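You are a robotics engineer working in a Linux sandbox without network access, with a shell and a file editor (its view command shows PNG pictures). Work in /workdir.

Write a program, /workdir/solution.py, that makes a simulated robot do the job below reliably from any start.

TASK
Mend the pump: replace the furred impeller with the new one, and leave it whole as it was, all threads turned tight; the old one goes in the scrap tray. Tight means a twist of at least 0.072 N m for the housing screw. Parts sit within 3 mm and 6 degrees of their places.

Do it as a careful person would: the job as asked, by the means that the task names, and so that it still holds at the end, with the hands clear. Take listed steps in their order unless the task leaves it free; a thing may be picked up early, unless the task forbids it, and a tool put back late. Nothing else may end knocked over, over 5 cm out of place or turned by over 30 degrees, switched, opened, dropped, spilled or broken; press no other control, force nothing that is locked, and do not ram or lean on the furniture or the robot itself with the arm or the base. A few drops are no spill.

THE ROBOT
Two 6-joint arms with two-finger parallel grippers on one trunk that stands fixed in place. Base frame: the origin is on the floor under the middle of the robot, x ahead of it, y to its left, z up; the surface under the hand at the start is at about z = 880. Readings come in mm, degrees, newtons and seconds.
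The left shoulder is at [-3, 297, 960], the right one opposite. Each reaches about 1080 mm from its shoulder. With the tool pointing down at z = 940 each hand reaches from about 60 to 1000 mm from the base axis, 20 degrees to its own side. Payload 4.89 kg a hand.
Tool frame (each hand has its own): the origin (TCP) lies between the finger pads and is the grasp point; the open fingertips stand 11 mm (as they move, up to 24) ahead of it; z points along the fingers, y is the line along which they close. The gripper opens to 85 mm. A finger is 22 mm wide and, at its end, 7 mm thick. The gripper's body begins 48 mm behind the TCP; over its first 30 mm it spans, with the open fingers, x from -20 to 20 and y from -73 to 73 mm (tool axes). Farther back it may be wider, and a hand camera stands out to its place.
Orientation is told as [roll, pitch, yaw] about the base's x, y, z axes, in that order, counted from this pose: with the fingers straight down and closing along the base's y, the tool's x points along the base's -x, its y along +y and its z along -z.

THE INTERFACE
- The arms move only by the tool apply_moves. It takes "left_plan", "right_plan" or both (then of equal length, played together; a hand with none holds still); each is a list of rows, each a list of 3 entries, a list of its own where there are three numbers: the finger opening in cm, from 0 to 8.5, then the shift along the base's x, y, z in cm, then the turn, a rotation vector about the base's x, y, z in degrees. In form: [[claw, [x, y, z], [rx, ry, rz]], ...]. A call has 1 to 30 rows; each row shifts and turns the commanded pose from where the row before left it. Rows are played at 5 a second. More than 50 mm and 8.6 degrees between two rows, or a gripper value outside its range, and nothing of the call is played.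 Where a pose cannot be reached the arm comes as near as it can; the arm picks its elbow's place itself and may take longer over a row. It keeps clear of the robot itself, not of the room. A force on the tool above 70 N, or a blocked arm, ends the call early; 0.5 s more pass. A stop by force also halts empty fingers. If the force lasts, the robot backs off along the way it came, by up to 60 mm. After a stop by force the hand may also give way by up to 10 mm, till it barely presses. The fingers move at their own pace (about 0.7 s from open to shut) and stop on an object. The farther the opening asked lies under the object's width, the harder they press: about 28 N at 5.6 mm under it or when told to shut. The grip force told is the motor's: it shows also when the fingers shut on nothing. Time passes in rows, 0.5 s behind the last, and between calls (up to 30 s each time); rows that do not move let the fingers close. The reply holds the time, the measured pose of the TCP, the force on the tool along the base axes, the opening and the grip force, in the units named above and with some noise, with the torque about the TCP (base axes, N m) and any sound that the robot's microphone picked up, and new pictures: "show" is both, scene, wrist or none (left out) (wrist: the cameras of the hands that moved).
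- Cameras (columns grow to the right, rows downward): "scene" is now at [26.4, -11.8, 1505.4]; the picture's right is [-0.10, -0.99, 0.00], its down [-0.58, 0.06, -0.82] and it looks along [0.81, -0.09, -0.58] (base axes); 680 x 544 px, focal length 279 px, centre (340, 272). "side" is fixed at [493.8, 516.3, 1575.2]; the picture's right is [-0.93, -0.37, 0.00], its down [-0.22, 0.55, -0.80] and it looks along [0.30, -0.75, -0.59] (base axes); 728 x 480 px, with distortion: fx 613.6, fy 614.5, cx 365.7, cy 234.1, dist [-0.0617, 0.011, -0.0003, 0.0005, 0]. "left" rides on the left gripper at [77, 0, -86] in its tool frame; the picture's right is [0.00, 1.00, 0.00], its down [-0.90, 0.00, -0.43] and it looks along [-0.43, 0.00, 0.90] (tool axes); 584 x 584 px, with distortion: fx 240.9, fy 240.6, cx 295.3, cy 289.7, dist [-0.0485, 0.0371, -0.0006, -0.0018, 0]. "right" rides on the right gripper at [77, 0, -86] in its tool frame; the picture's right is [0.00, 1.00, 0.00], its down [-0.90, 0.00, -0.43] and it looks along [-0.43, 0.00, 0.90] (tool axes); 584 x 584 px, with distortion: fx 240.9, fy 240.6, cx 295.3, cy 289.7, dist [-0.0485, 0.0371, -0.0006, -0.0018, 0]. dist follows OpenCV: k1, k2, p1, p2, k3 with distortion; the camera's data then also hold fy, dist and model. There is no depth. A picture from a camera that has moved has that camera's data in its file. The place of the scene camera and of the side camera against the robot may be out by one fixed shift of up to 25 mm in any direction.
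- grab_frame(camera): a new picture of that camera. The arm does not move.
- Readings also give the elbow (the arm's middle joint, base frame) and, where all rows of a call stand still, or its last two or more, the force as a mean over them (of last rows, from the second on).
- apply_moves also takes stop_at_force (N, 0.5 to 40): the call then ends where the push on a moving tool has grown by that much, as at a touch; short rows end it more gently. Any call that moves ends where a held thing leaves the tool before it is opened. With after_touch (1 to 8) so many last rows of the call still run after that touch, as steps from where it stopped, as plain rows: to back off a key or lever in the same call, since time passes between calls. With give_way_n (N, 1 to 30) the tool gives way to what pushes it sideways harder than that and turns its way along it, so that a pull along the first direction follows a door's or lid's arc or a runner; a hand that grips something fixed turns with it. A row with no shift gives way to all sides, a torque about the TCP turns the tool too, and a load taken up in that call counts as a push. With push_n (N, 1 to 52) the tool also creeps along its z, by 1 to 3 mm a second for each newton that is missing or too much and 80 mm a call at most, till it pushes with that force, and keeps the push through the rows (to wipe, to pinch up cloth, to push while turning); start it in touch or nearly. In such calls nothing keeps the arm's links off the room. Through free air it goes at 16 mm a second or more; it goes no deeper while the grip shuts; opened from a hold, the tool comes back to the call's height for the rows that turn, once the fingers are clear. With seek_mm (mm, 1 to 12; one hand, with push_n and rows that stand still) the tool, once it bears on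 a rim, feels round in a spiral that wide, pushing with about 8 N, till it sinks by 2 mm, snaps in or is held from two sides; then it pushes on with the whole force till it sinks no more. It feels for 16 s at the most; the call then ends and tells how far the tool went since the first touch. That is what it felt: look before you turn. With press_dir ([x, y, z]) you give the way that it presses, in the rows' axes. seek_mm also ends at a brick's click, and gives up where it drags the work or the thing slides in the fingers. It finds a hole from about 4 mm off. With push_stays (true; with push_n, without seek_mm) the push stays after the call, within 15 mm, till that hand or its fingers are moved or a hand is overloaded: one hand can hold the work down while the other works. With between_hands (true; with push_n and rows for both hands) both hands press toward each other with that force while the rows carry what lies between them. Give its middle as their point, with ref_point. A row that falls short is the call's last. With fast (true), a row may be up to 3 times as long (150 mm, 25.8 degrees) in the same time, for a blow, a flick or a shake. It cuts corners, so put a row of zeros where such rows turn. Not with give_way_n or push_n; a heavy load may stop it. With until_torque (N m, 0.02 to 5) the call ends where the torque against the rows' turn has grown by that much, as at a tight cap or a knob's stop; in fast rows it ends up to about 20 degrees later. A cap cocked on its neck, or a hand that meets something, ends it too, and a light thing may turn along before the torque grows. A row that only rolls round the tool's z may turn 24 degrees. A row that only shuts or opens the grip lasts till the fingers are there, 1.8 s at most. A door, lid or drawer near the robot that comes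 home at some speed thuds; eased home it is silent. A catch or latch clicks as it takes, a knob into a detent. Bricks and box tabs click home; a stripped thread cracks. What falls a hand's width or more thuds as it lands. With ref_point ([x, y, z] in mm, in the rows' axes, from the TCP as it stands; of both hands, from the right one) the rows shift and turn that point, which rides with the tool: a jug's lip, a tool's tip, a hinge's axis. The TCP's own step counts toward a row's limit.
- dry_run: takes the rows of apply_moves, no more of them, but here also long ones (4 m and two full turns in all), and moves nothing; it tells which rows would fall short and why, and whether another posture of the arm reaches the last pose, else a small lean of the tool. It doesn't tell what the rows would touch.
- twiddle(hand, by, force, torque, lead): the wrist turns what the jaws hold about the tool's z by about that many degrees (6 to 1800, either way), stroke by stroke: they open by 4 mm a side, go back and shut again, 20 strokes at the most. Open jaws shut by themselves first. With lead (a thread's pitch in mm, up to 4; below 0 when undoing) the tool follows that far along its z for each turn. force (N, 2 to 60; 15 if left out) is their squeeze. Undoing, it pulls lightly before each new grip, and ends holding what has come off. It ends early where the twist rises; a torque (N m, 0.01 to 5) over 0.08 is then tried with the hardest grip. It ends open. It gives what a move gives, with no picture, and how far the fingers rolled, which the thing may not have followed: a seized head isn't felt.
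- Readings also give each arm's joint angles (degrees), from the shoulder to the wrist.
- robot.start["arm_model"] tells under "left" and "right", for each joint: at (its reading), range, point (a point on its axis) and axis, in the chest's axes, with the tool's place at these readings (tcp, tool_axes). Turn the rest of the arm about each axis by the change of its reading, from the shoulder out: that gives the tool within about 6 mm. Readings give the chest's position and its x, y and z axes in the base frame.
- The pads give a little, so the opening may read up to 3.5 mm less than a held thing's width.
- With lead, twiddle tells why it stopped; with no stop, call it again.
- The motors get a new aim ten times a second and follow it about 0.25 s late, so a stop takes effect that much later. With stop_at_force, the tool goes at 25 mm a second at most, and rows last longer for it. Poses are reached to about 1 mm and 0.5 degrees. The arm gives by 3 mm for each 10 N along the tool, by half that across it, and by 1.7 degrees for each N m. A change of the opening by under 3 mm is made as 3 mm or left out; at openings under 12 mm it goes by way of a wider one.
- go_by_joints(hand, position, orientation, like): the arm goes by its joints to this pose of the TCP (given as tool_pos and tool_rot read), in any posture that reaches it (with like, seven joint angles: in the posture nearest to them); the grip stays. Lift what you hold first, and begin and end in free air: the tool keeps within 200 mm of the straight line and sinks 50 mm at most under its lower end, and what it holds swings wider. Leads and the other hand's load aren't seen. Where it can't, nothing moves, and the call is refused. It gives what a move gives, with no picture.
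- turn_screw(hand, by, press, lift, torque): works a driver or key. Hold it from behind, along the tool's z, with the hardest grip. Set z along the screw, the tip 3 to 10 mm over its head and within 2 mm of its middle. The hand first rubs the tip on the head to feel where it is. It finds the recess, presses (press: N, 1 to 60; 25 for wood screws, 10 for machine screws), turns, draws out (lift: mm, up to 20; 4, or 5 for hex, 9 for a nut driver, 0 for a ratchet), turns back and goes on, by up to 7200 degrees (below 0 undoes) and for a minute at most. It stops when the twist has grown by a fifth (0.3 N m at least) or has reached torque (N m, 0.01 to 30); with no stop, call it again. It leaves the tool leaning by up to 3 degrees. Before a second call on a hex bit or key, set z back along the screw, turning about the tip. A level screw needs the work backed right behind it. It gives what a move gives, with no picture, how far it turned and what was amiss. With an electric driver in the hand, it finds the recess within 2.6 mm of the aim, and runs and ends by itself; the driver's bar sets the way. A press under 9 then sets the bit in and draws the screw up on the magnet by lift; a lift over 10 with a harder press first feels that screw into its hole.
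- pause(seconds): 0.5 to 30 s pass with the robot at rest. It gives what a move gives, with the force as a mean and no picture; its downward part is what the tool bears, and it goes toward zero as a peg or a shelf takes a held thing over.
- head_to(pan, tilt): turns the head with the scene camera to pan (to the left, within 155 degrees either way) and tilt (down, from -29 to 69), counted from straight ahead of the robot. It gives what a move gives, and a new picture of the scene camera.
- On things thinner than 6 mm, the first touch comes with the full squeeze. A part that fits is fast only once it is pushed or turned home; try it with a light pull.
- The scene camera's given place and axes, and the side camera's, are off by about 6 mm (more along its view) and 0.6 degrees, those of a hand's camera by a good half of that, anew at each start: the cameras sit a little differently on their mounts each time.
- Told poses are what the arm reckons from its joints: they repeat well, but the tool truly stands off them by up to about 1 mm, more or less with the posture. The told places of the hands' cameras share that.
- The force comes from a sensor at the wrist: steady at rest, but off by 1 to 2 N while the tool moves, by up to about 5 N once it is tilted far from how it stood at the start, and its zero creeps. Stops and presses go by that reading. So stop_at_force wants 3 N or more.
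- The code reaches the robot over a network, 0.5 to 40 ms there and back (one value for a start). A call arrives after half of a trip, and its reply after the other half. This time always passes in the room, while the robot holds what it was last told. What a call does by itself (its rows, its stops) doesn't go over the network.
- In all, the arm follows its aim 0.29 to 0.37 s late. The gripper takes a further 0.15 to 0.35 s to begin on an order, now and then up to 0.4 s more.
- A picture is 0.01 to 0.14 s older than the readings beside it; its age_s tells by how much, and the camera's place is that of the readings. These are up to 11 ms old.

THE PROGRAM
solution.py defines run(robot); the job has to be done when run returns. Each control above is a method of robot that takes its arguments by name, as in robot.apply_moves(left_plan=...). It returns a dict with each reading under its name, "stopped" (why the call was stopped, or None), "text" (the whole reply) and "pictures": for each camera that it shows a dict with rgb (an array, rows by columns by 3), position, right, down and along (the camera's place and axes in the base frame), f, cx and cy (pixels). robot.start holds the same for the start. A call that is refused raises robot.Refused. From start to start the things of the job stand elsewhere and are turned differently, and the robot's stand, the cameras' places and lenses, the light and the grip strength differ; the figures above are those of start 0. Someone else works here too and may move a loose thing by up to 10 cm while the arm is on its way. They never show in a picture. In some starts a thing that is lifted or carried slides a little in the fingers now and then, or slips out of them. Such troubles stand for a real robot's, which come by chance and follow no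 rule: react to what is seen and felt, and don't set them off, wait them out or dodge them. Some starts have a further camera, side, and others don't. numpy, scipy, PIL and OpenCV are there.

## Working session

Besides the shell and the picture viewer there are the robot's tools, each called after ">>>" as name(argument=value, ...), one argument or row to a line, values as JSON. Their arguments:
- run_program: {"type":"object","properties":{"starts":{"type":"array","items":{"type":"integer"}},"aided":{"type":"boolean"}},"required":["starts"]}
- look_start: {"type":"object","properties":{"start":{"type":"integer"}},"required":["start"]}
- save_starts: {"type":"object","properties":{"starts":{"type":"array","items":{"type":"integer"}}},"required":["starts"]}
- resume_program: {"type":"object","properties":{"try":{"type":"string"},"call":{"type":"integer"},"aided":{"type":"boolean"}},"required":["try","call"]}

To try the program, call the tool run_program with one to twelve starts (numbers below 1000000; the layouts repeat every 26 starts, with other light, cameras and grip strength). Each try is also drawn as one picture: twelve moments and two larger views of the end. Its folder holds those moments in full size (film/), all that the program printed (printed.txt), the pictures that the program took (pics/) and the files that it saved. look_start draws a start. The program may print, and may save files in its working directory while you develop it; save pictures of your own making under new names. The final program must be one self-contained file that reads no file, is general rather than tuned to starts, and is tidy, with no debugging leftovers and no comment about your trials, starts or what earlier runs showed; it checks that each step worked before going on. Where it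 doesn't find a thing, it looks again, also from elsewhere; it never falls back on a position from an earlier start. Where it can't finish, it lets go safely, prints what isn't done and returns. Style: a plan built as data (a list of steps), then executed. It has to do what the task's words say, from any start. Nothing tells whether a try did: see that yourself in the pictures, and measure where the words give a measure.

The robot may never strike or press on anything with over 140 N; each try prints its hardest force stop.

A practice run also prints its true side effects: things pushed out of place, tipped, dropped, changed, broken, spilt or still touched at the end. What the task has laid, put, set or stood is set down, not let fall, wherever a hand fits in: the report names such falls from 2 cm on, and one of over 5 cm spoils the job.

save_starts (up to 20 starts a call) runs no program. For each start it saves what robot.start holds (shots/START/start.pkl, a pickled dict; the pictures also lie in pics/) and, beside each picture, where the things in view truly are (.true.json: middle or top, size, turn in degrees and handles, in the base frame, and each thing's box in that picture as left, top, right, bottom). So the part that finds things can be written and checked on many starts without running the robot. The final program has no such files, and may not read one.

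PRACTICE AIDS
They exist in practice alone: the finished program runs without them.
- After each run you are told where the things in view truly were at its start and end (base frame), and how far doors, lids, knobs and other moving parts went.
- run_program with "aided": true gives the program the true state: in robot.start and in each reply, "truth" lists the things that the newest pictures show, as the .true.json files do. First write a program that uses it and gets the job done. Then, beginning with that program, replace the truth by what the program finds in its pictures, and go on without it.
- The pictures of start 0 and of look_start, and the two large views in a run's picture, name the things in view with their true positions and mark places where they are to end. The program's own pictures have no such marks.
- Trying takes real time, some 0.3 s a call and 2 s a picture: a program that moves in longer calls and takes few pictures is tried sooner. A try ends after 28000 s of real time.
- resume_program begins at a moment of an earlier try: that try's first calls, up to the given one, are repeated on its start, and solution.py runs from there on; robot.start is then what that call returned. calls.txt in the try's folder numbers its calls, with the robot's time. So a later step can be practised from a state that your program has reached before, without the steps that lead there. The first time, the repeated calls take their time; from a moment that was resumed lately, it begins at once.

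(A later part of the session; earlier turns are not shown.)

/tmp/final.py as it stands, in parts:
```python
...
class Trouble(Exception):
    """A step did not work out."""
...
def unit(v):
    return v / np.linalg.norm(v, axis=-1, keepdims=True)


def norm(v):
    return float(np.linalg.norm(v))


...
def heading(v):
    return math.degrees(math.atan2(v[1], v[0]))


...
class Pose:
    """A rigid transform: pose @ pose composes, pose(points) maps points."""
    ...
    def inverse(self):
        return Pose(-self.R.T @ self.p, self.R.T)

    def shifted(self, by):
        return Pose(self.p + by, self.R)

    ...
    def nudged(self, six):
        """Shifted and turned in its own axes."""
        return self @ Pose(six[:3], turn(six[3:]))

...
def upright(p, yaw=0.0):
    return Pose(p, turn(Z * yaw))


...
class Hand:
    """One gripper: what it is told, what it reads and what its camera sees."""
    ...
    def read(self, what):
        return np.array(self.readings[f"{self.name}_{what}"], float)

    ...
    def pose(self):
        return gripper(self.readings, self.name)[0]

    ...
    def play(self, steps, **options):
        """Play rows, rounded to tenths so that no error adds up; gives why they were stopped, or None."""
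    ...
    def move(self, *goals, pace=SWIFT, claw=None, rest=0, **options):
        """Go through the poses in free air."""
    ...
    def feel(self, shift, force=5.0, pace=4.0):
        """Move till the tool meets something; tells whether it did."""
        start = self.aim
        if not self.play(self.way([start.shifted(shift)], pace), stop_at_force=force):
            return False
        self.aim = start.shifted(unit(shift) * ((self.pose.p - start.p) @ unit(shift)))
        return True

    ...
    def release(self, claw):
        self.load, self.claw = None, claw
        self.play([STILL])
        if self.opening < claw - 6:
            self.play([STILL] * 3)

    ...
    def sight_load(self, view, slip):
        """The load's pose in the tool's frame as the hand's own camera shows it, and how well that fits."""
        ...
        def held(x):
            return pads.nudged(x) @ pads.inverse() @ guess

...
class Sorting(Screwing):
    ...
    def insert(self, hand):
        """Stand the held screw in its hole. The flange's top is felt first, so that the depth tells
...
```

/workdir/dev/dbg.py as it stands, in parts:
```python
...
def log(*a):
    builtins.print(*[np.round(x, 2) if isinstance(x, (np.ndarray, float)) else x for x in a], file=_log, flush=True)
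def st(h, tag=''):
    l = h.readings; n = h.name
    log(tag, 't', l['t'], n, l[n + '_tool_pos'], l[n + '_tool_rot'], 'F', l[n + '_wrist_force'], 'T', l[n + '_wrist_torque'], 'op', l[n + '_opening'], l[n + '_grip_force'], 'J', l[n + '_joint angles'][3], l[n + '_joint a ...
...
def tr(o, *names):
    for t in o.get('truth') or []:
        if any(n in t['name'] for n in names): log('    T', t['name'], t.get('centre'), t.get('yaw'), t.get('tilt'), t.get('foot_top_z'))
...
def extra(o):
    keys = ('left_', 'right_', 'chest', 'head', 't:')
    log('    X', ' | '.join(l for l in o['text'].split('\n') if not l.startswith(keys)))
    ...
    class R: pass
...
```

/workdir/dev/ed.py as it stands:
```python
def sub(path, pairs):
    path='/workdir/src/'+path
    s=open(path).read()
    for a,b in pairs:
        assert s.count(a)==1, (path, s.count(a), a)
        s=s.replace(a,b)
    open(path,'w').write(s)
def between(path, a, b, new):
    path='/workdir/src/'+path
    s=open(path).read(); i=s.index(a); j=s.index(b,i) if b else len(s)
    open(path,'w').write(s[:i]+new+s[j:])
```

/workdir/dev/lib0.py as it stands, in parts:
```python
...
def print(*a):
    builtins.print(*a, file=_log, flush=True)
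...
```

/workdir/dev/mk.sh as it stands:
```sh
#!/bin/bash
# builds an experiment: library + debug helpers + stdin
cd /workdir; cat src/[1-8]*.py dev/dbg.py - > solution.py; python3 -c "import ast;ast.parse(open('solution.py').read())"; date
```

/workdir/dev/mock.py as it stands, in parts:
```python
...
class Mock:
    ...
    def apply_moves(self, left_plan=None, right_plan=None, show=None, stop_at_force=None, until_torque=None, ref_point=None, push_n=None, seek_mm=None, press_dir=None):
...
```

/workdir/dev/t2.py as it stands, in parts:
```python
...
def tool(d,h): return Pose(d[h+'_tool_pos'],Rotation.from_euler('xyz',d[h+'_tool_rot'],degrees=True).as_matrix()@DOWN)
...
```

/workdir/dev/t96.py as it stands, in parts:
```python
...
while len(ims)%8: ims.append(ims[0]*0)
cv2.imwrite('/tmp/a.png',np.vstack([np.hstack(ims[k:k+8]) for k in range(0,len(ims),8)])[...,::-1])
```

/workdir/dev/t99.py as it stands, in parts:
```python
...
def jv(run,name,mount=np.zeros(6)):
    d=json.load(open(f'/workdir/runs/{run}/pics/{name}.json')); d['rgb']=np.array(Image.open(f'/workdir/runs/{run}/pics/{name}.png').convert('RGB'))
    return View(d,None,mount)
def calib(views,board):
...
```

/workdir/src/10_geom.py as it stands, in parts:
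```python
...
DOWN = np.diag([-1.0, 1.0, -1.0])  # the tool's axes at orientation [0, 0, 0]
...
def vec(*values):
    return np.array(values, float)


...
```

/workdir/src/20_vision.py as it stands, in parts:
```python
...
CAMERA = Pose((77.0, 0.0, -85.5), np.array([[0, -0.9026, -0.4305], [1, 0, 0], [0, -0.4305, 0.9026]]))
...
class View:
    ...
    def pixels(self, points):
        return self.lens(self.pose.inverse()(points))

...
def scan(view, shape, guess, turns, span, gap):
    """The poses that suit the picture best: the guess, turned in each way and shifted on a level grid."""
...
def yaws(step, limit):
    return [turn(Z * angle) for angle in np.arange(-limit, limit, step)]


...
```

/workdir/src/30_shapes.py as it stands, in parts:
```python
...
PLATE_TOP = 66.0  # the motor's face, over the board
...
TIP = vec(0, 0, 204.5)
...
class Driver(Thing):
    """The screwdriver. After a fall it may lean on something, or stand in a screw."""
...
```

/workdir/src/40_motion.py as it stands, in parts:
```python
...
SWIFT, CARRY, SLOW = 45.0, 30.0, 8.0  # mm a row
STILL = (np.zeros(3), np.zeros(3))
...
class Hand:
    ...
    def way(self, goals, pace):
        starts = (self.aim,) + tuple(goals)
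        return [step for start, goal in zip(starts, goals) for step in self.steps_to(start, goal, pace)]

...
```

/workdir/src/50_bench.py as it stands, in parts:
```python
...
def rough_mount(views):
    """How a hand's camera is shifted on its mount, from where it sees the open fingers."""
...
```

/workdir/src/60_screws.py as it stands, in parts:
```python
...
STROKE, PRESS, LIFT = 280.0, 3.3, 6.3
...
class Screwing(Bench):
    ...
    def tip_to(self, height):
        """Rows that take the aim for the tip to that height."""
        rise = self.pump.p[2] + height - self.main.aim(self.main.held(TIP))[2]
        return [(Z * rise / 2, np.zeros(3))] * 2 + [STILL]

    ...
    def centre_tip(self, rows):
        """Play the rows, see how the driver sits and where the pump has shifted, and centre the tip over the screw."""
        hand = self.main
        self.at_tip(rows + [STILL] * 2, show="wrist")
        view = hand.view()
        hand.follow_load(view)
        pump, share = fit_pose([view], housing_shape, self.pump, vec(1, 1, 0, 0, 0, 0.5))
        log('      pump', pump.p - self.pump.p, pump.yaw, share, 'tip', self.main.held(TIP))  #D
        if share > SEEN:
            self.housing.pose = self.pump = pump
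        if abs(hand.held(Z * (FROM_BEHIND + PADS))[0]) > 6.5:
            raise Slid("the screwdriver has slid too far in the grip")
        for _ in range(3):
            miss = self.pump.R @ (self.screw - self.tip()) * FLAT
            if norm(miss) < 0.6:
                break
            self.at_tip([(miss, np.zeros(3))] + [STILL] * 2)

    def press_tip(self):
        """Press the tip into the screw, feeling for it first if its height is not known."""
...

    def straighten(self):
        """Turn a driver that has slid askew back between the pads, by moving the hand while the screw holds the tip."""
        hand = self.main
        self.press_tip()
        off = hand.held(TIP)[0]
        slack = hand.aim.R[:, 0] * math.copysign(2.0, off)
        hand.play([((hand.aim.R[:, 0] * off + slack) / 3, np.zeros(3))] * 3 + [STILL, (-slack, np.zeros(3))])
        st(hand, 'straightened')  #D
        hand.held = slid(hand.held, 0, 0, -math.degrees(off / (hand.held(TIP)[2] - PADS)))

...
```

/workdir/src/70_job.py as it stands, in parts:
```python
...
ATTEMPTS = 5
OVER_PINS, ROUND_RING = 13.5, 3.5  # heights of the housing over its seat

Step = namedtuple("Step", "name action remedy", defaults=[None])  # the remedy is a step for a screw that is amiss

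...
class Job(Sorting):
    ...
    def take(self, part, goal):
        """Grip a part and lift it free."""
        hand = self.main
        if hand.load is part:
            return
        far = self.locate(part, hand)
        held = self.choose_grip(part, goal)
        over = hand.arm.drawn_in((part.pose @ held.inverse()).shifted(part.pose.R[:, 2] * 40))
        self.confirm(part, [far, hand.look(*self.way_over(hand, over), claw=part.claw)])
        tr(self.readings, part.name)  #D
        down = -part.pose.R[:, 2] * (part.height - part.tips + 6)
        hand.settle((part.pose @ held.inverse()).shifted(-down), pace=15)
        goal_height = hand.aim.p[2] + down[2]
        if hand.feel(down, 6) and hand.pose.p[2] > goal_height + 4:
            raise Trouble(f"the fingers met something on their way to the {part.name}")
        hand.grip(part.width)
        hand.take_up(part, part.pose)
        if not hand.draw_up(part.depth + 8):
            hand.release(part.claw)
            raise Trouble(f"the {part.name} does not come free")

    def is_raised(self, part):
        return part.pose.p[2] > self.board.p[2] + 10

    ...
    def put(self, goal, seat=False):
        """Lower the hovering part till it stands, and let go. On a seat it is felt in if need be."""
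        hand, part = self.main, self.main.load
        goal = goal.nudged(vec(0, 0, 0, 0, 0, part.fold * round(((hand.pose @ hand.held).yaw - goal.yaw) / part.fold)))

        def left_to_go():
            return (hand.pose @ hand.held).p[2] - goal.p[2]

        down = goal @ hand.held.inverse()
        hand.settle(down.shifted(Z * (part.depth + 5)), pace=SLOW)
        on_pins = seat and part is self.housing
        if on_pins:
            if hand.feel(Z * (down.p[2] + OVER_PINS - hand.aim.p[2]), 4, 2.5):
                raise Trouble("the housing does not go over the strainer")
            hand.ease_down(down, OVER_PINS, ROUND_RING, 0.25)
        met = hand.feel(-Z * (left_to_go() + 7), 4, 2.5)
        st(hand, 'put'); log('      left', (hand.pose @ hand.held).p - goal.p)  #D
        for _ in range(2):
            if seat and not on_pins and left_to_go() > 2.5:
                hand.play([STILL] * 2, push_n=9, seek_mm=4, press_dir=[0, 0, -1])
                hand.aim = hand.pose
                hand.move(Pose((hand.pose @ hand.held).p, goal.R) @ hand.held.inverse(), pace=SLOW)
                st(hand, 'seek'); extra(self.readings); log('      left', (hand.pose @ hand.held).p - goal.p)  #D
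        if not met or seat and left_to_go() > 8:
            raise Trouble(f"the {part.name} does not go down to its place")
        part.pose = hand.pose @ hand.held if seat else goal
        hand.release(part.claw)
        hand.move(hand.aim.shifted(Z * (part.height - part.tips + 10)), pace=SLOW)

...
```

```bash
cd /workdir && cat > /tmp/t.py <<'EOF'
import sys; sys.path.insert(0,'/workdir/dev')
from t99 import *
rng=np.random.default_rng(5)
run='056_start232'
names=[os.path.basename(f)[:-5] for f in sorted(glob.glob(f'/workdir/runs/{run}/pics/*.json')) if not f.split('/')[-1].startswith('000') and 'scene' not in f][:3]
views=[jv(run,n) for n in names]; rough=rough_mount(views); v=views[1].told; aim=v.p+260*v.R@unit(vec(0,-.15,1)); print(aim,rough)
views[1].pose = views[1].told.nudged(rough)
for k in range(14):
    board=upright((aim[0]+rng.uniform(-35,35),aim[1]+rng.uniform(-35,35),890),rng.uniform(-2,2))
    g=scan(views[0], board_shape, board, yaws(1.5, 7), 80, 4.0)[0]
    hs=scan(views[1], housing_shape, g.shifted(Z * PLATE_TOP), [np.eye(3)], 120, 3.0)[:2]
    log(board.p,g.p,g.yaw,[np.round(h.p[:2]) for h in hs])
EOF
python3 /tmp/t.py
```

```text
[733.58220226 -38.51918147 950.17573676] [-1.2323075  -0.20223244  1.30619985  0.          0.          0.        ]
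[754.93 -16.96 890.  ] [834.93 -64.96 890.  ] -3.94 [array([ 847., -119.]), array([793., -68.])]
[718.59 -69.74 890.  ] [ 798.59 -121.74  890.  ] 6.03 [array([ 847., -119.]), array([811., -47.])]
[727.18 -70.35 890.  ] [ 803.18 -110.35  890.  ] -8.8 [array([ 845., -119.]), array([788., -65.])]
[768.52 -27.85 890.  ] [ 848.52 -103.85  890.  ] 0.94 [array([ 846., -119.]), array([816., -92.])]
[729.03  -5.33 890.  ] [789.03 -85.33 890.  ] 8.09 [array([810., -43.]), array([789., -64.])]
[757.68 -46.05 890.  ] [ 837.68 -118.05  890.  ] -2.53 [array([ 847., -121.]), array([835., -91.])]
[745.95 -69.26 890.  ] [ 825.95 -113.26  890.  ] -0.78 [array([ 847., -119.]), array([835., -92.])]
[717.58 -11.94 890.  ] [705.58  64.06 890.  ] -1.24 [array([805., -17.]), array([814.,  52.])]
[746.12 -12.61 890.  ] [826.12 -64.61 890.  ] -0.59 [array([ 847., -119.]), array([835., -92.])]
[761.26 -12.47 890.  ] [841.26 -64.47 890.  ] -1.43 [array([ 847., -121.]), array([835., -91.])]
[748.11 -73.44 890.  ] [ 828.11 -117.44  890.  ] -3.99 [array([ 846., -120.]), array([834., -93.])]
[729.15 -59.29 890.  ] [ 809.15 -119.29  890.  ] 4.3 [array([ 845., -119.]), array([812., -92.])]
[755.02 -51.37 890.  ] [ 835.02 -115.37  890.  ] -3.9 [array([ 844., -118.]), array([832., -91.])]
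[747.48 -42.12 890.  ] [ 827.48 -114.12  890.  ] -1.3 [array([ 845., -120.]), array([815., -93.])]
```

>>> run_program(
  starts=[237,246,236,241],
  aided=true,
)

```text
start 237: the program ran to its end; ended at 1115 s after 534 calls; force stops 0; side effects: none; picture: runs/061_start237/film.png
truly, at the start (base frame, mm): new impeller middle [679.0, -21.0, 903.0], turned 174.0 degrees; strainer middle [745.0, 80.0, 981.0], turned -90.0 degrees; pump housing middle [736.0, 80.0, 998.0], turned -90.0 degrees; housing screw middle [745.0, 128.0, 957.0], turned -90.0 degrees; housing screw middle [745.0, 32.0, 957.0], turned -90.0 degrees; furred impeller middle [745.0, 80.0, 969.0], turned -90.0 degrees; drainpump scrap top [755.0, 270.0, 894.0], turned -90.0 degrees
truly, at the end (base frame, mm): new impeller middle [746.0, 79.0, 969.0], turned -150.0 degrees; strainer middle [745.0, 79.0, 981.0], turned -90.0 degrees; pump housing middle [736.0, 79.0, 998.0], turned -90.0 degrees; housing screw middle [745.0, 127.0, 957.0], turned 79.0 degrees; housing screw middle [745.0, 31.0, 957.0], turned 68.0 degrees; furred impeller middle [755.0, 270.0, 907.0], turned -63.0 degrees; drainpump scrap top [755.0, 270.0, 894.0], turned -90.0 degrees; scrap tray middle [755.0, 270.0, 904.0], turned -90.0 degrees; pump motor middle [745.0, 79.0, 934.0], turned -90.0 degrees; washed stamp middle [900.0, -260.0, 915.0], turned -90.0 degrees; drain pump job board middle [755.0, 80.0, 893.0], turned -90.0 degrees; cross screwdriver middle [807.0, -95.0, 905.0], turned -92.0 degrees
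truly, parts that move: ticket printer power switch turns from 0 (shut) to 24 (open) degrees: -0 at the start, -0 to -0 on the way, -0 at the end; ticket printer print key slides from 0 (shut) to 3 (open) mm: -0 at the start, -0 to -0 on the way, -0 at the end; tickets drawer slides from 0 (shut) to 390 (open) mm: 0 at the start, 0 to 0 on the way, 0 at the end
[ WARN:0@765.756] global loadsave.cpp:1063 imwrite_ Unsupported depth image for selected encoder is fallbacked to CV_8U.
Done: the pump has its new impeller and both screws are tight.

start 246: the program ran to its end; ended at 1259 s after 598 calls; force stops 0; side effects: none; picture: runs/061_start246/film.png
truly, at the start (base frame, mm): new impeller middle [714.0, -249.0, 902.0], turned 111.0 degrees; pump housing middle [786.0, -120.0, 998.0], turned -90.0 degrees; housing screw middle [795.0, -72.0, 957.0], turned -90.0 degrees; housing screw middle [795.0, -168.0, 957.0], turned -90.0 degrees; drainpump scrap top [805.0, 70.0, 894.0], turned -90.0 degrees; cross screwdriver middle [855.0, -295.0, 905.0], turned -90.0 degrees; pump motor middle [795.0, -120.0, 934.0], turned -90.0 degrees; washed stamp middle [950.0, -460.0, 915.0], turned -90.0 degrees; drain pump job board middle [805.0, -120.0, 893.0], turned -90.0 degrees
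truly, at the end (base frame, mm): new impeller middle [794.0, -120.0, 969.0], turned 152.0 degrees; pump housing middle [785.0, -119.0, 998.0], turned -90.0 degrees; housing screw middle [794.0, -72.0, 957.0], turned 127.0 degrees; furred impeller middle [805.0, 70.0, 907.0], turned -60.0 degrees; drainpump scrap top [805.0, 70.0, 894.0], turned -90.0 degrees; cross screwdriver middle [855.0, -294.0, 905.0], turned -91.0 degrees; pump motor middle [794.0, -120.0, 934.0], turned -90.0 degrees; drain pump job board middle [805.0, -120.0, 893.0], turned -90.0 degrees; washed stamp middle [950.0, -460.0, 915.0], turned -90.0 degrees
truly, parts that move: ticket printer power switch turns from 0 (shut) to 24 (open) degrees: -0 at the start, -0 to -0 on the way, -0 at the end; ticket printer print key slides from 0 (shut) to 3 (open) mm: -0 at the start, -0 to -0 on the way, -0 at the end; ticket printer lid turns from 0 (shut) to 95 (open) degrees: -0 at the start, -0 to -0 on the way, -0 at the end; tickets drawer slides from 0 (shut) to 390 (open) mm: 0 at the start, 0 to 0 on the way, 0 at the end
[ WARN:0@837.920] global loadsave.cpp:1063 imwrite_ Unsupported depth image for selected encoder is fallbacked to CV_8U.
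Done: the pump has its new impeller and both screws are tight.

start 236: the program ran to its end; ended at 1232 s after 604 calls; force stops 0; side effects: none; picture: runs/061_start236/film.png
truly, at the start (base frame, mm): new impeller middle [708.0, -246.0, 900.0], turned -117.0 degrees; pump housing middle [786.0, -70.0, 998.0], turned -90.0 degrees; housing screw middle [795.0, -22.0, 957.0], turned -90.0 degrees; drainpump scrap top [817.0, 69.0, 894.0], turned -17.0 degrees; cross screwdriver middle [855.0, -245.0, 905.0], turned -90.0 degrees; pump motor middle [795.0, -70.0, 934.0], turned -90.0 degrees; drain pump job board middle [805.0, -70.0, 893.0], turned -90.0 degrees
truly, at the end (base frame, mm): new impeller middle [794.0, -70.0, 969.0], turned -90.0 degrees; pump housing middle [785.0, -71.0, 998.0], turned -90.0 degrees; housing screw middle [795.0, -22.0, 957.0], turned 135.0 degrees; housing screw middle [794.0, -118.0, 957.0], turned 140.0 degrees; furred impeller middle [817.0, 72.0, 907.0], turned -106.0 degrees; drainpump scrap top [817.0, 69.0, 894.0], turned -17.0 degrees; cross screwdriver middle [856.0, -245.0, 905.0], turned -91.0 degrees; pump motor middle [795.0, -70.0, 934.0], turned -90.0 degrees; washed stamp middle [950.0, -410.0, 915.0], turned -90.0 degrees
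truly, parts that move: ticket printer power switch turns from 0 (shut) to 24 (open) degrees: -0 at the start, -0 to -0 on the way, -0 at the end; ticket printer print key slides from 0 (shut) to 3 (open) mm: -0 at the start, -0 to -0 on the way, -0 at the end; ticket printer lid turns from 0 (shut) to 95 (open) degrees: -0 at the start, -0 to -0 on the way, -0 at the end; tickets drawer slides from 0 (shut) to 390 (open) mm: 0 at the start, 0 to 0 on the way, 0 at the end
[ WARN:0@773.118] global loadsave.cpp:1063 imwrite_ Unsupported depth image for selected encoder is fallbacked to CV_8U.
Trying to put the screwdriver back: the screwdriver has slipped out of the right hand.
Done: the pump has its new impeller and both screws are tight.

start 241: the program ran to its end; ended at 1184 s after 586 calls; force stops 0; side effects: none; picture: runs/061_start241/film.png
truly, at the start (base frame, mm): new impeller middle [737.0, -79.0, 903.0], turned 178.0 degrees; pump housing middle [736.0, 80.0, 998.0], turned -90.0 degrees; housing screw middle [745.0, 32.0, 957.0], turned -90.0 degrees; drainpump scrap top [755.0, 270.0, 894.0], turned -90.0 degrees
truly, at the end (base frame, mm): new impeller middle [745.0, 79.0, 969.0], turned -152.0 degrees; pump housing middle [737.0, 79.0, 998.0], turned -90.0 degrees; housing screw middle [745.0, 31.0, 957.0], turned 111.0 degrees; furred impeller middle [754.0, 270.0, 907.0], turned -60.0 degrees; drainpump scrap top [755.0, 270.0, 894.0], turned -90.0 degrees; scrap tray middle [755.0, 270.0, 904.0], turned -90.0 degrees; pump motor middle [746.0, 79.0, 934.0], turned -90.0 degrees; washed stamp middle [900.0, -260.0, 915.0], turned -90.0 degrees; drain pump job board middle [755.0, 79.0, 893.0], turned -90.0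 degrees; cross screwdriver middle [807.0, -95.0, 905.0], turned -92.0 degrees
truly, parts that move: ticket printer power switch turns from 0 (shut) to 24 (open) degrees: -0 at the start, -0 to -0 on the way, -0 at the end; ticket printer print key slides from 0 (shut) to 3 (open) mm: -0 at the start, -0 to -0 on the way, -0 at the end; ticket printer lid turns from 0 (shut) to 95 (open) degrees: -0 at the start, -0 to -0 on the way, -0 at the end; tickets drawer slides from 0 (shut) to 390 (open) mm: 0 at the start, 0 to 0 on the way, 0 at the end
[ WARN:0@751.256] global loadsave.cpp:1063 imwrite_ Unsupported depth image for selected encoder is fallbacked to CV_8U.
Trying to fit the strainer: the strainer is no longer where it was seen.
Done: the pump has its new impeller and both screws are tight.
```

```bash
cd /workdir; for r in 060_start237 060_start241; do awk '{printf "%s:%.1f ", $1, $2-p; p=$2}' <(sed -n 195,270p runs/$r/calls.txt); echo; echo; done; grep -A12 "STEP fit the new" runs/061_start237/log.txt | cut -c1-150 | head -5; grep "^seek\|^put t" runs/061*/log.txt | cut -c1-190 | grep -B1 seek
```

```text
195:468.7 196:1.5 197:2.2 198:1.9 199:2.1 200:2.2 201:1.6 202:1.2 203:1.3 204:1.6 205:1.2 206:0.9 207:3.0 208:4.1 209:1.3 210:1.3 211:1.2 212:3.7 213:1.2 214:1.3 215:3.0 216:2.1 217:4.9 218:5.1 219:1.6 220:1.6 221:1.2 222:1.3 223:1.6 224:1.6 225:0.9 226:3.0 227:3.5 228:1.3 229:1.3 230:1.2 231:2.0 232:18.5 233:0.8 234:1.7 235:1.2 236:1.5 237:2.6 238:1.2 239:1.3 240:2.6 241:1.7 242:1.0 243:1.9 244:2.3 245:1.5 246:1.2 247:1.3 248:1.6 249:1.4 250:0.9 251:3.0 252:1.7 253:1.3 254:1.3 255:1.2 256:3.7 257:1.5 258:1.2 259:2.7 260:4.8 261:4.6 262:2.4 263:1.6 264:1.2 265:1.3 266:1.8 267:1.4 268:0.9 269:3.0 270:5.1 

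195:459.0 196:2.9 197:2.3 198:1.8 199:1.2 200:1.3 201:1.8 202:1.5 203:0.8 204:3.1 205:4.1 206:1.3 207:1.3 208:1.2 209:3.6 210:1.5 211:1.4 212:2.7 213:1.9 214:2.1 215:2.3 216:1.5 217:1.3 218:1.2 219:1.7 220:1.5 221:0.8 222:3.1 223:4.0 224:1.4 225:1.3 226:1.2 227:3.9 228:1.3 229:1.3 230:3.0 231:2.1 232:4.9 233:5.1 234:1.7 235:1.6 236:1.2 237:1.3 238:1.6 239:1.5 240:0.9 241:3.0 242:3.7 243:1.3 244:1.3 245:1.2 246:2.1 247:18.5 248:0.8 249:2.1 250:1.3 251:1.4 252:2.7 253:1.2 254:1.3 255:2.7 256:1.4 257:1.1 258:1.8 259:2.3 260:1.6 261:1.6 262:1.3 263:0.8 264:3.1 265:1.7 266:1.3 267:1.3 268:1.2 269:2.0 270:4.4 

STEP fit the new impeller t 523.7
  pic 52 left
  pic 53 left
plate [745.03  79.66 955.37] 0.31 0.7
    T pump motor [745.0, 80.0, 934.0] -90.0 0 [890.0, 978.0]
runs/061_start237/log.txt:put t 558.1 left [745.3, 79.7, 1010.7] [0.4, -0.1, -39.7] F [-0.4, -0.1, -0.2] T [0.0, -0.05, -0.01] op 14.8 23.1 J 58.0 -23.3 stopped in row 8 (left hand): the for
runs/061_start237/log.txt:seek t 566.9 left [746.4, 79.5, 992.5] [-0.2, 0.2, -39.6] F [-3.8, 0.2, 0.7] T [-0.03, -0.06, 0.01] op 14.8 23.8 J 59.1 -23.3 
```

```bash
cd /workdir && dev/mk.sh <<'EOF'
def run(robot):
    def show(o, tag):
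        log(tag, o['t'], o['left_tool_pos'], o['left_tool_rot'], 'F', o['left_wrist_force'], o['left_wrist_torque'], o['left_opening'], o.get('stopped')); extra(o) if 'text' in o else 0
        tr(o, 'new imp', 'motor')
    show(robot.start, 'start')
    still = [[0, [0, 0, 0], [0, 0, 0]]]
    show(robot.apply_moves(left_plan=still, show='both'), 'look')
    show(robot.apply_moves(left_plan=still * 2, push_n=9, seek_mm=4, press_dir=[0, 0, -1], show='both'), 'seek')
    show(robot.apply_moves(left_plan=still), 'still')
    show(robot.apply_moves(left_plan=still * 3, show='both'), 'still')
EOF
```

```text
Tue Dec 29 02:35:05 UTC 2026
```

>>> resume_program(
  try="060_start237",
  call=231,
  aided=true,
)

```text
start 237: the program ran to its end; ended at 553 s after 4 calls; force stops 0; side effects: drainpump impeller is still touched; picture: runs/062_start237/film.png
truly, at the start (base frame, mm): new impeller middle [679.0, -21.0, 903.0], turned 174.0 degrees; strainer middle [745.0, 80.0, 981.0], turned -90.0 degrees; pump housing middle [736.0, 80.0, 998.0], turned -90.0 degrees; housing screw middle [745.0, 128.0, 957.0], turned -90.0 degrees; housing screw middle [745.0, 32.0, 957.0], turned -90.0 degrees; furred impeller middle [745.0, 80.0, 969.0], turned -90.0 degrees; drainpump scrap top [755.0, 270.0, 894.0], turned -90.0 degrees
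truly, at the end (base frame, mm): new impeller middle [745.0, 79.0, 970.0], turned -150.0 degrees; strainer middle [616.0, 298.0, 905.0], turned -90.0 degrees; pump housing middle [601.0, 79.0, 922.0], turned -90.0 degrees; housing screw middle [634.0, 236.0, 883.0], turned 160.0 degrees; housing screw middle [633.0, -79.0, 883.0], turned 154.0 degrees; furred impeller middle [754.0, 269.0, 907.0], turned -61.0 degrees; drainpump scrap top [755.0, 270.0, 894.0], turned -90.0 degrees; pump motor middle [745.0, 79.0, 934.0], turned -90.0 degrees; drain pump job board middle [755.0, 80.0, 893.0], turned -90.0 degrees; cross screwdriver middle [807.0, -95.0, 905.0], turned -91.0 degrees; scrap tray middle [755.0, 270.0, 904.0], turned -90.0 degrees; drain pump leaflet middle [1011.0, 180.0, 1013.0], turned -83.0 degrees; washed stamp middle [900.0, -260.0, 915.0], turned -90.0 degrees; ticket printer power switch middle [1055.0, -200.0, 944.0], turned to -0.0 degrees (shut 0.0, open 24.0); tickets drawer middle [754.0, 400.0, 698.0], slid to 0.0 (shut 0.0, open 390.0); ticket printer print key middle [1095.0, -198.0, 992.0], slid to -0.0 (shut 0.0, open 3.0)
truly, parts that move: ticket printer power switch turns from 0 (shut) to 24 (open) degrees: -0 at the start, -0 to -0 on the way, -0 at the end; ticket printer lid turns from 0 (shut) to 95 (open) degrees: -0 at the start, -0 to -0 on the way, -0 at the end; tickets drawer slides from 0 (shut) to 390 (open) mm: 0 at the start, 0 to 0 on the way, 0 at the end; ticket printer print key slides from 0 (shut) to 3 (open) mm: -0 at the start, -0 to -0 on the way, -0 at the end
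```

```bash
cd /workdir; cat runs/062_start237/log.txt | cut -c1-600
```

```text
start 540.7 [744.8, 79.8, 1013.6] [0.1, 0.3, -40.1] F [-0.4, 0.3, -0.3] [-0.03, -0.06, -0.01] 14.8 stopped in row 8 (left hand): the force on the tool changed by as much as was asked; the commanded pose now lies on the row's line, as far along as the tool got
    X left joints allow a turn about the tool's z of: [150.0, -190.0] | stopped in row 8 (left hand): the force on the tool changed by as much as was asked; the commanded pose now lies on the row's line, as far along as the tool got
    T new impeller [744.0, 80.0, 990.0] -150.0 0 [976.0, 1003.0]
    T pump motor [745.0, 80.0, 934.0] -90.0 0 [890.0, 978.0]
look 541.6 [744.8, 79.8, 1013.5] [0.1, 0.3, -40.1] F [-0.6, 0.5, -0.1] [-0.06, -0.08, 0.0] 14.8 None
    X left joints allow a turn about the tool's z of: [150.0, -190.0]
    T new impeller [744.0, 80.0, 990.0] -150.0 0 [976.0, 1003.0]
    T pump motor [745.0, 80.0, 934.0] -90.0 0 [890.0, 978.0]
seek 550.9 [745.6, 78.8, 993.0] [0.4, 0.7, -39.3] F [-0.7, 2.7, 1.2] [-0.04, -0.03, -0.01] 14.8 stopped in row 2 (left hand): it sank and bears again, or is held from two sides; the commanded pose is now the measured one
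    X left joints allow a turn about the tool's z of: [150.0, -190.0] | the left tool went since the first touch: [0.5, -1.0, -0.1] | stopped in row 2 (left hand): it sank and bears again, or is held from two sides; the commanded pose is now the measured one
    T new impeller [745.0, 79.0, 970.0] -150.0 0 [956.0, 983.0]
    T pump motor [745.0, 80.0, 934.0] -90.0 0 [890.0, 978.0]
still 551.7 [745.6, 78.7, 993.0] [0.4, 0.8, -39.3] F [-0.8, 2.9, 1.2] [-0.05, 0.0, 0.0] 14.8 None
    X left joints allow a turn about the tool's z of: [150.0, -190.0]
    T new impeller [745.0, 79.0, 970.0] -150.0 0 [956.0, 983.0]
    T pump motor [745.0, 79.0, 934.0] -90.0 0 [890.0, 978.0]
still 552.9 [745.6, 78.7, 993.0] [0.5, 0.8, -39.3] F [-0.7, 2.7, 1.3] [-0.01, -0.02, -0.01] 14.8 None
    X left joints allow a turn about the tool's z of: [150.0, -190.0]
    T new impeller [745.0, 79.0, 970.0] -150.0 0 [956.0, 983.0]
    T pump motor [745.0, 79.0, 934.0] -90.0 0 [890.0, 978.0]
```

```bash
cd /workdir && python3 - <<'EOF'
import sys; sys.path.insert(0,'dev')
from ed import sub
sub('70_job.py',[('''        for _ in range(2):
            if seat and not on_pins and left_to_go() > 2.5:
                hand.play([STILL] * 2, push_n=9, seek_mm=4, press_dir=[0, 0, -1])
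                hand.aim = hand.pose
                hand.move(Pose((hand.pose @ hand.held).p, goal.R) @ hand.held.inverse(), pace=SLOW)
                st(hand, 'seek'); extra(self.readings); log('      left', (hand.pose @ hand.held).p - goal.p)  #D
''','''        if seat and not on_pins and left_to_go() > CAUGHT:
            hand.feel(-Z * (left_to_go() + 7), 9, 2.5)
            st(hand, 'pushed'); log('      left', (hand.pose @ hand.held).p - goal.p)  #D
        for _ in range(2):
            if seat and not on_pins and left_to_go() > CAUGHT:
                hand.play([STILL] * 2, push_n=9, seek_mm=4, press_dir=[0, 0, -1])
                extra(self.readings)  #D
                hand.aim = hand.pose
                hand.play(hand.way([Pose((hand.pose @ hand.held).p, goal.R) @ hand.held.inverse()], SLOW))
                st(hand, 'seek'); log('      left', (hand.pose @ hand.held).p - goal.p)  #D
'''),
('''        hand.release(part.claw)
        hand.move(hand.aim.shifted(Z * (part.height - part.tips + 10)), pace=SLOW)
''','''        hand.release(part.claw)
        st(hand, 'released')  #D
        hand.aim = hand.pose
        hand.move(hand.aim.shifted(Z * (part.height - part.tips + 10)), pace=SLOW)
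'''),
('''OVER_PINS, ROUND_RING = 13.5, 3.5  # heights of the housing over its seat
''','''OVER_PINS, ROUND_RING = 13.5, 3.5  # heights of the housing over its seat
CAUGHT = 3.0  # a part that stops higher than this over its seat has caught on a rim
''')])
EOF
cat > /tmp/t.py <<'EOF'
import sys; sys.path.insert(0,'/workdir/dev')
from t99 import *
run='060_start246'
names=[os.path.basename(f)[:-5] for f in sorted(glob.glob(f'/workdir/runs/{run}/pics/*.json')) if not f.split('/')[-1].startswith('000') and 'scene' not in f]
b,m=calib([jv(run,n) for n in names[3:6]],upright((795,-120,890)))
for n in names:
    if int(n[:3])<590: continue
    v=jv(run,n,m); tool=v.told@CAMERA.inverse()
    if tool.tilt>160 and tool.p[2]>1100 and 'right' in n:
        h=Hand.__new__(Hand); h.name='right'; h.readings={'right_tool_pos':tool.p,'right_tool_rot':Rotation.from_matrix(tool.R@DOWN).as_euler('xyz',degrees=True),'right_opening':29}
        h.load=Driver(); h.held=Pose((0,0,-49.3))
        seen,share=max((h.sight_load(v,s) for s in product((-4,0,4),(0,),(-4,0,4))),key=lambda f:f[1])
        log(n,tool.p,round(heading(-tool.R[:,0])),'tip',seen(TIP),'pad',seen(Z*61)[0],round(share,2),'tip base',tool(seen(TIP)))
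    else: log(n,tool.p,round(tool.tilt))
EOF
python3 /tmp/t.py | tr -s ' '
```

```text
scan [ 795. -112. 890.] -1.0 rough [-1.76 -1.09 -2.53] mount [-1.04 -0.7 -2.75 0.07 -0.4 -0.28] board [ 794.31 -118.99 888.72] -0.0 [ 0.25 -0.62 0. 0. 0. 0.04] shares [0.83 0.83 1. ]
600_right [ 861.49 -263.67 1076.8 ] 180
601_right [ 855.74 -237.83 996.67] 177
613_right [ 817.69 3.77 1091.06] 120
614_left [ 774.91 88.04 1123.99] 120
627_left [ 774.26 20.21 1035.49] 135
628_right [ 702.75 -71.08 1119.54] 128
640_right [ 793.23 -70.7 1130.78] 0 tip [ 0.58 -0. 155.2 ] pad -0.04 0.63 tip base [793.62 -70.89 975.58]
644_right [ 794.23 -71.64 1131.49] 156 tip [ -0.13 -0. 155.2 ] pad -0.01 0.6 tip base [795.04 -70.11 976.29]
650_right [ 793.84 -72.9 1128.14] 156 tip [ -1.65 0. 155.19] pad 0.07 0.58 tip base [793.83 -70.73 972.95]
656_right [ 796.32 -72.98 1128.39] 156 tip [ -3.28 -0. 155.08] pad -0.21 0.6 tip base [794.23 -69.72 973.32]
661_right [ 792.96 -72.49 1128.21] 156 tip [ -3.05 -0. 155.17] pad -0.16 0.6 tip base [791.64 -69.41 973.05]
667_right [ 793.17 -72.49 1128.11] 156 tip [ -3.41 0. 155.17] pad -0.25 0.6 tip base [791.54 -69.26 972.94]
671_right [ 793.39 -73.61 1127.68] 156 tip [ -3.03 -0. 155.17] pad -0.14 0.6 tip base [792.17 -70.56 972.51]
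684_right [ 773.81 -11.49 1058.87] 135
697_left [ 775.02 21.91 1035.32] 135
698_right [ 703.44 -71.71 1119.95] 128
711_right [ 793.95 -72.24 1131.18] 0 tip [ -0.94 0. 155.17] pad -0.05 0.61 tip base [796.45 -71.92 976.02]
715_right [ 793.19 -70.99 1130.88] 156 tip [ -1.37 -0. 155.23] pad 0.15 0.66 tip base [793. -68.73 975.65]
721_right [ 795.03 -73.6 1127.39] 155 tip [ -1.37 -0. 155.15] pad 0.05 0.63 tip base [794.91 -70.72 972.25]
724_right [ 796.1 -73.84 1127. ] 156 tip [ -1.66 0. 155.19] pad 0.09 0.66 tip base [795.01 -70.78 971.83]
727_right [ 795.96 -72.92 1127.02] 156 tip [ -1.15 0. 155.16] pad -0.01 0.61 tip base [795.55 -70.91 971.87]
730_right [ 794.95 -73.04 1125.87] 156 tip [ -1.62 0. 155.19] pad 0.11 0.73 tip base [794.43 -70.46 970.69]
733_right [ 795.38 -72.87 1125.8 ] 156 tip [ -2.04 -0. 155.24] pad 0.05 0.68 tip base [794.42 -70.59 970.56]
738_right [ 795.67 -75.14 1131.7 ] 156 tip [ -5.17 0. 154.97] pad -0.06 0.68 tip base [792.38 -70.89 976.73]
743_right [ 793.95 -72.33 1124.64] 156 tip [ -4.93 0. 155.28] pad -0.45 0.65 tip base [791.2 -68.76 969.34]
748_right [ 793.45 -72.84 1124.44] 156 tip [ -4.69 0. 154.98] pad -0.03 0.66 tip base [790.91 -69.38 969.45]
752_right [ 792.96 -73.02 1124.83] 156 tip [ -4.27 -0. 155.03] pad -0.3 0.61 tip base [790.82 -69.7 969.79]
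762_right [ 774.09 -11.04 1059.09] 135
775_left [ 775.01 19.42 1037.18] 135
776_right [ 703.85 -72.62 1118.95] 128
790_right [ 793.77 -72.43 1131.29] 0 tip [ -2.1 0. 155.19] pad -0.23 0.63 tip base [797.46 -71.51 976.14]
791_right [ 795.08 -72.31 1131.33] 155 tip [ -0.63 -0. 155.2 ] pad -0.13 0.63 tip base [794.57 -71.27 976.13]
795_right [ 795.5 -72.5 1124.89] 156 tip [ -1.73 -0. 155.2 ] pad -0.58 0.61 tip base [793.82 -70.59 969.71]
813_right [ 792.41 -166.44 1130.51] 0 tip [ -1.75 0. 155.19] pad -0.39 0.6 tip base [ 793.98 -166.86 975.32]
817_right [ 797.26 -169.07 1130.41] 149 tip [ -1.32 0. 155.2 ] pad -0.32 0.6 tip base [ 796.06 -167.67 975.22]
822_right [ 795.5 -168.68 1128.43] 149 tip [ -1.68 -0. 155.19] pad -0.46 0.61 tip base [ 793.78 -166.63 973.25]
826_right [ 795.33 -167.84 1127.1 ] 149 tip [ -1.79 0. 155.16] pad -0.55 0.63 tip base [ 794.25 -166.57 971.93]
829_right [ 796.14 -167.17 1127.18] 149 tip [ -1.72 0. 155.16] pad -0.48 0.63 tip base [ 794.27 -166.23 972.03]
833_right [ 796.52 -168.9 1125.98] 149 tip [ -1.58 -0. 155.2 ] pad -0.41 0.63 tip base [ 794.82 -167.54 970.8 ]
836_right [ 796.56 -168.5 1126.19] 149 tip [ -2.14 0. 155.15] pad -0.6 0.58 tip base [ 794.4 -167.19 971.04]
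839_right [ 796.24 -168.64 1124.9 ] 149 tip [ -2.09 -0. 155.15] pad -0.47 0.58 tip base [ 794.13 -167.32 969.76]
842_right [ 796.23 -168.45 1124.23] 149 tip [ -1.73 0. 155.19] pad -0.38 0.61 tip base [ 794.61 -167.28 969.04]
845_right [ 795.68 -169.22 1123.5 ] 149 tip [ -1.97 0. 155.15] pad -0.47 0.6 tip base [ 794. -167.43 968.35]
864_right [ 774.64 -11.87 1058.53] 135
878_left [ 774.42 21.27 1086.76] 120
879_right [ 819.03 -55.64 1125.38] 120
895_right [ 859.55 -263.87 1075.39] 180
```

```bash
cd /workdir && python3 - <<'EOF'
import glob,re
n=0;tot=0
for f in sorted(glob.glob('runs/0[56]*/log.txt')+glob.glob('runs/04[6-9]*/log.txt')):
    L=open(f).read().split('\n'); step=''
    for i,l in enumerate(L):
        if l.startswith('STEP'): step=l[5:22]
        if l.startswith('straightened'):
            tip=lambda s: float(re.search(r'tip \[\s*(\S+)',s).group(1))
            b=[x for x in L[max(0,i-8):i] if x.strip().startswith('pump') and 'tip' in x]; a=[x for x in L[i:i+8] if x.strip().startswith('pump') and 'tip' in x]
            F=re.search(r'F (\[.*?\]).*op (\S+ \S+)',l)
            print(f[5:17],step,l.split()[2],tip(b[-1]) if b else None,'->',tip(a[0]) if a else None,F.group(1),F.group(2))
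EOF
```

```text
047_start212 undo the first sc 155.6 -6.35 -> 0.0 [-0.7, 0.5, 5.6] 28.8 27.7
047_start212 tighten the secon 776.5 11.87 -> 0.65 [0.3, -0.7, 6.5] 28.8 27.3
047_start212 tighten the secon 823.8 4.0 -> 2.75 [-1.0, 0.5, 5.2] 28.8 27.9
047_start214 tighten the secon 821.3 4.34 -> -0.83 [0.5, 0.0, 7.4] 29.2 37.2
047_start219 tighten the first 713.1 -3.76 -> 0.0 [-0.3, -0.9, 4.9] 29.2 40.9
047_start221 undo the first sc 164.5 9.28 -> 0.52 [-1.4, -2.4, 5.0] 28.7 24.1
047_start223 undo the first sc 236.1 4.75 -> 1.31 [-0.4, -1.3, 7.0] 28.8 28.0
047_start223 tighten the first 729.2 5.56 -> 0.85 [-1.0, -1.2, 6.0] 28.8 27.6
052_start342 undo the right sc 261.7 -4.23 -> -2.9 [0.3, 1.6, 4.7] 28.8 29.3
052_start342 undo the right sc 277.1 -3.95 -> -1.15 [0.6, 0.4, 5.4] 28.8 28.1
052_start342 tighten the left  1060.9 -3.95 -> -3.23 [1.0, 0.2, 5.3] 28.8 28.8
052_start355 tighten the left  1015.8 -4.18 -> -4.7 [2.7, -0.3, 4.6] 28.8 33.7
052_start355 tighten the left  1021.7 -4.7 -> -2.96 [1.7, -1.2, 5.7] 28.8 33.2
052_start355 tighten the right 1144.8 -3.93 -> -2.95 [2.0, -0.3, 4.9] 28.8 33.6
052_start355 tighten the right 1170.2 -3.79 -> -3.05 [1.6, -2.1, 10.0] 28.8 33.9
052_start355 tighten the right 1198.9 -3.86 -> -3.03 [2.1, -0.4, 6.0] 28.8 34.0
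053_start374 undo the left scr 285.5 -4.02 -> -0.96 [0.1, -0.1, 6.1] 29.2 41.7
054_start377 undo the left scr 208.5 9.13 -> 1.34 [-1.4, -1.2, 5.1] 28.9 26.0
055_start392 undo the left scr 223.7 -3.59 -> -2.3 [0.8, 0.5, 4.7] 31.2 24.8
055_start392 undo the right sc 291.3 -4.08 -> -4.05 [0.9, 1.1, 8.0] 31.2 24.4
055_start392 undo the right sc 297.1 -4.05 -> -3.64 [0.9, 0.7, 8.3] 31.2 24.7
055_start392 undo the right sc 303.0 -3.64 -> -3.36 [1.0, 0.2, 7.0] 31.2 24.3
055_start392 undo the right sc 747.5 -3.92 -> -2.07 [-0.5, 0.2, 7.0] 28.8 24.4
055_start395 undo the left scr 131.5 -3.88 -> -1.33 [1.0, 0.5, 7.3] 28.8 26.7
055_start397 tighten the right 1037.6 7.79 -> 0.12 [0.6, -0.5, 7.9] 29.2 20.1
055_start399 undo the right sc 246.7 -3.71 -> -3.49 [1.4, 0.9, 7.0] 28.9 43.6
055_start400 undo the right sc 229.8 9.32 -> 1.6 [-3.1, 0.1, 8.4] 28.8 44.6
056_start225 undo the left scr 157.2 -14.89 -> -0.74 [0.1, 0.6, 8.9] 28.8 34.8
056_start235 tighten the right 1019.8 7.32 -> -0.01 [-0.9, 1.4, 6.4] 29.3 36.6
```

```bash
cd /workdir && python3 - <<'EOF'
import sys; sys.path.insert(0,'dev')
from ed import sub
sub('60_screws.py',[('''    def straighten(self):
        """Turn a driver that has slid askew back between the pads, by moving the hand while the screw holds the tip."""
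''','''    def straighten(self, beyond):
        """Turn a driver that has slid askew back between the pads, by moving the hand while the screw holds the tip.
        The hand goes somewhat beyond, since the grip springs back."""
'''),
('math.copysign(2.0, off)','math.copysign(beyond, off)'),
('''        for _ in range(3):
            if abs(hand.held(TIP)[0]) < 3.5:
                return
            self.straighten()
            self.centre_tip(self.tip_to(self.recess + LIFT))
        raise Trouble("the screwdriver does not sit straight in the hand")
''','''        for beyond in (2.5, 3.5, 4.5):
            if abs(hand.held(TIP)[0]) > 3.5:
                self.straighten(beyond)
                self.centre_tip(self.tip_to(self.recess + LIFT))
        if abs(hand.held(TIP)[0]) > 4.5:
            raise Trouble("the screwdriver does not sit straight in the hand")
''')])
EOF
python3 dev/mock.py "[1,2]" "[]" 2>&1 | tail -6 | cut -c1-120; sed -i 's/cv2.imwrite(f.free{_n\[0\]}.png., np.vstack(\(.*\)))  #D/cv2.imwrite(f"free{_n[0]}.png", np.vstack(\1).clip(0, 255).astype(np.uint8))  #D/' src/50_bench.py; grep -n imwrite src/*.py | cut -c1-260; dev/mk.sh < /dev/null
```

```text
   CLOSE right driver-strainer 303 [42. -3. 70.]
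   CLOSE right housing 303 [ 43. -12.  70.]
   CLOSE right driver-housing 303 [ 43. -12.  70.]
   CLOSE right housing 303 [ 47. -41.  71.]
Not done: undo the left screw; undo the right screw; take out the left screw; take out the right screw; take off the hou
   t 315 calls 215 pics 28 [6.8, 6.8] {'housing': [795.0, -70.0, 956.0], 'strainer': [795.0, -70.0, 956.0], 'old': [795.
src/50_bench.py:208:            cv2.imwrite(f"free{_n[0]}.png", np.vstack([view.colours(pixels)[..., ::-1], np.dstack([bare * 255, room * 255, rough * 255])]).clip(0, 255).astype(np.uint8))  #D
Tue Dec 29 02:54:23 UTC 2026
```

```bash
cd /workdir && cat > dev/t103.py <<'EOF'
# the last clear look at each screw after it was tightened, for a run without truth in view
import sys; sys.path.insert(0,'/workdir/dev')
from t99 import *
PS={'241':(745.5,80),'244':(793,29.5),'246':(795,-120)}
rows=[]
for run in sys.argv[1:]:
    P=PS[run[-3:]]
    names=[os.path.basename(f)[:-5] for f in sorted(glob.glob(f'/workdir/runs/{run}/pics/*.json')) if 'scene' not in f and 'side' not in f]
    ims=[]
    for s in (1,-1):
        p=vec(P[0],P[1]+48*s,963)
        for n in names[-4:]:
            v=jv(run,n); c=v.pixels(p); d=norm(v.pose.p-p); h=max(8,int(25*241/d))
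            M=np.array([[100/h,0,100-c[0]*100/h],[0,100/h,100-c[1]*100/h]])
            im=cv2.warpAffine(v.rgb,M,(200,200),flags=cv2.INTER_CUBIC); cv2.putText(im,f'{run[-3:]} {n} {s}',(3,14),0,.45,(255,0,0),1); ims.append(im)
    rows.append(np.hstack(ims))
cv2.imwrite('/tmp/a.png',np.vstack(rows)[...,::-1])
EOF
python3 dev/t103.py 060_start241 060_start244 060_start246
```

```text
(no output)
```

View /tmp/a.png

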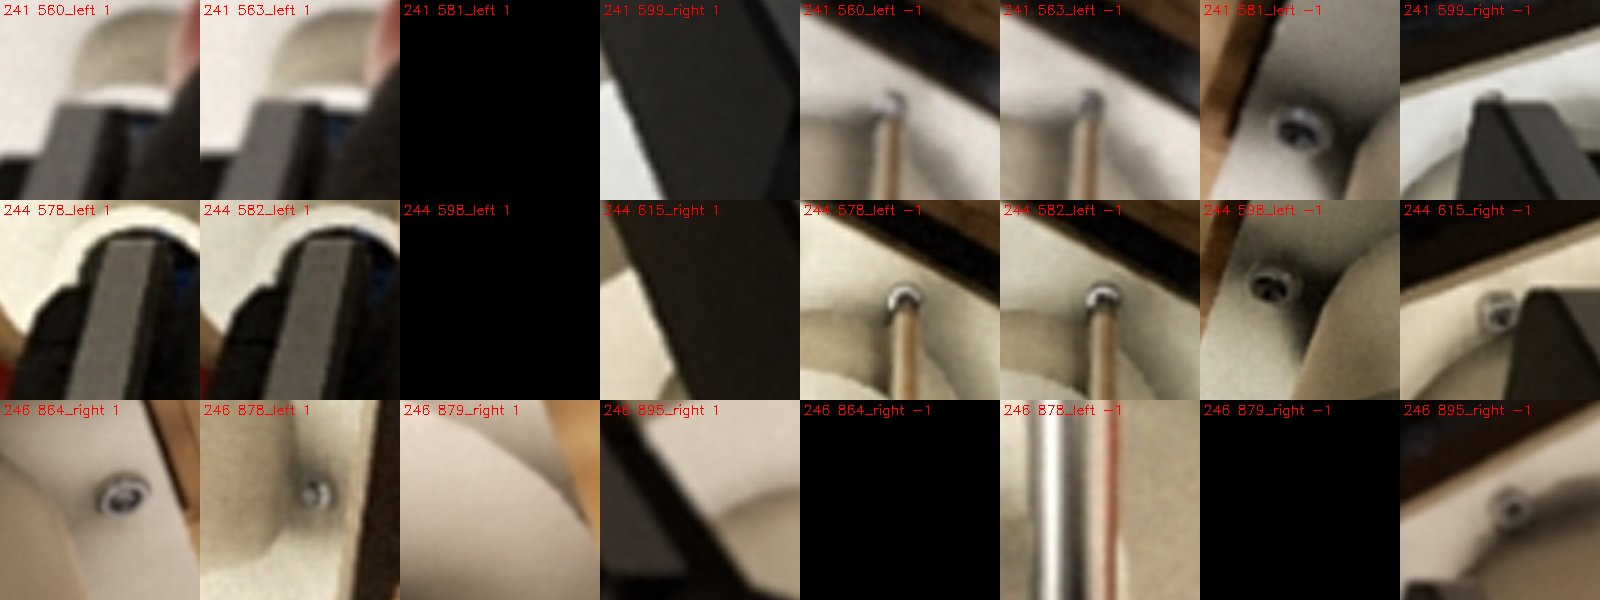

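```bash
cd /workdir && python3 dev/mock.py "[2]" "[]" 2>&1 | grep -v CLOSE | cut -c1-160 | head -20; grep -n "scan\|calib" dev/mock.py | cut -c1-220
```

```text
start 2
Trying to undo the left screw: the right hand fell short of its goal.
Trying to undo the left screw: the right hand fell short of its goal.
Trying to undo the left screw: the right hand fell short of its goal.
Trying to undo the left screw: the right hand fell short of its goal.
Trying to undo the left screw: the right hand fell short of its goal.
Not done: undo the left screw; undo the right screw; take out the left screw; take out the right screw; take off the housing; take off the strainer; put the fur
   t 315 calls 215 pics 28 [6.8, 6.8] {'housing': [795.0, -70.0, 956.0], 'strainer': [795.0, -70.0, 956.0], 'old': [795.0, -70.0, 956.0], 'new': [712.0, -246.0,
139:def scan(view, shape, *a): return [M.board]
```

```bash
cd /workdir && sed -i 's/^def scan(view, shape, \*a): return \[M.board\]/def scan(view, shape, *a): return [M.board.shifted(Z * PLATE_TOP * (shape is housing_shape))]/' dev/mock.py && python3 dev/mock.py "[1,2,4]" "[]" 2>&1 | cut -c1-120 | tail; dev/mk.sh < /dev/null
```

```text
start 1
   CLOSE right new 295 [-114. -145.  -50.]
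Done: the pump has its new impeller and both screws are tight.
   t 875 calls 453 pics 98 [np.float64(6.877141681205592), np.float64(6.877564580429474)] {'housing': [795.0, 30.0, 956.
start 2
Done: the pump has its new impeller and both screws are tight.
   t 957 calls 500 pics 106 [np.float64(6.87735097103426), np.float64(6.877142772914694)] {'housing': [795.0, -70.0, 956
start 4
Done: the pump has its new impeller and both screws are tight.
   t 952 calls 499 pics 106 [np.float64(6.877567285434433), np.float64(6.87718070660556)] {'housing': [845.0, -120.0, 95
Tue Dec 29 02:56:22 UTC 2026
```

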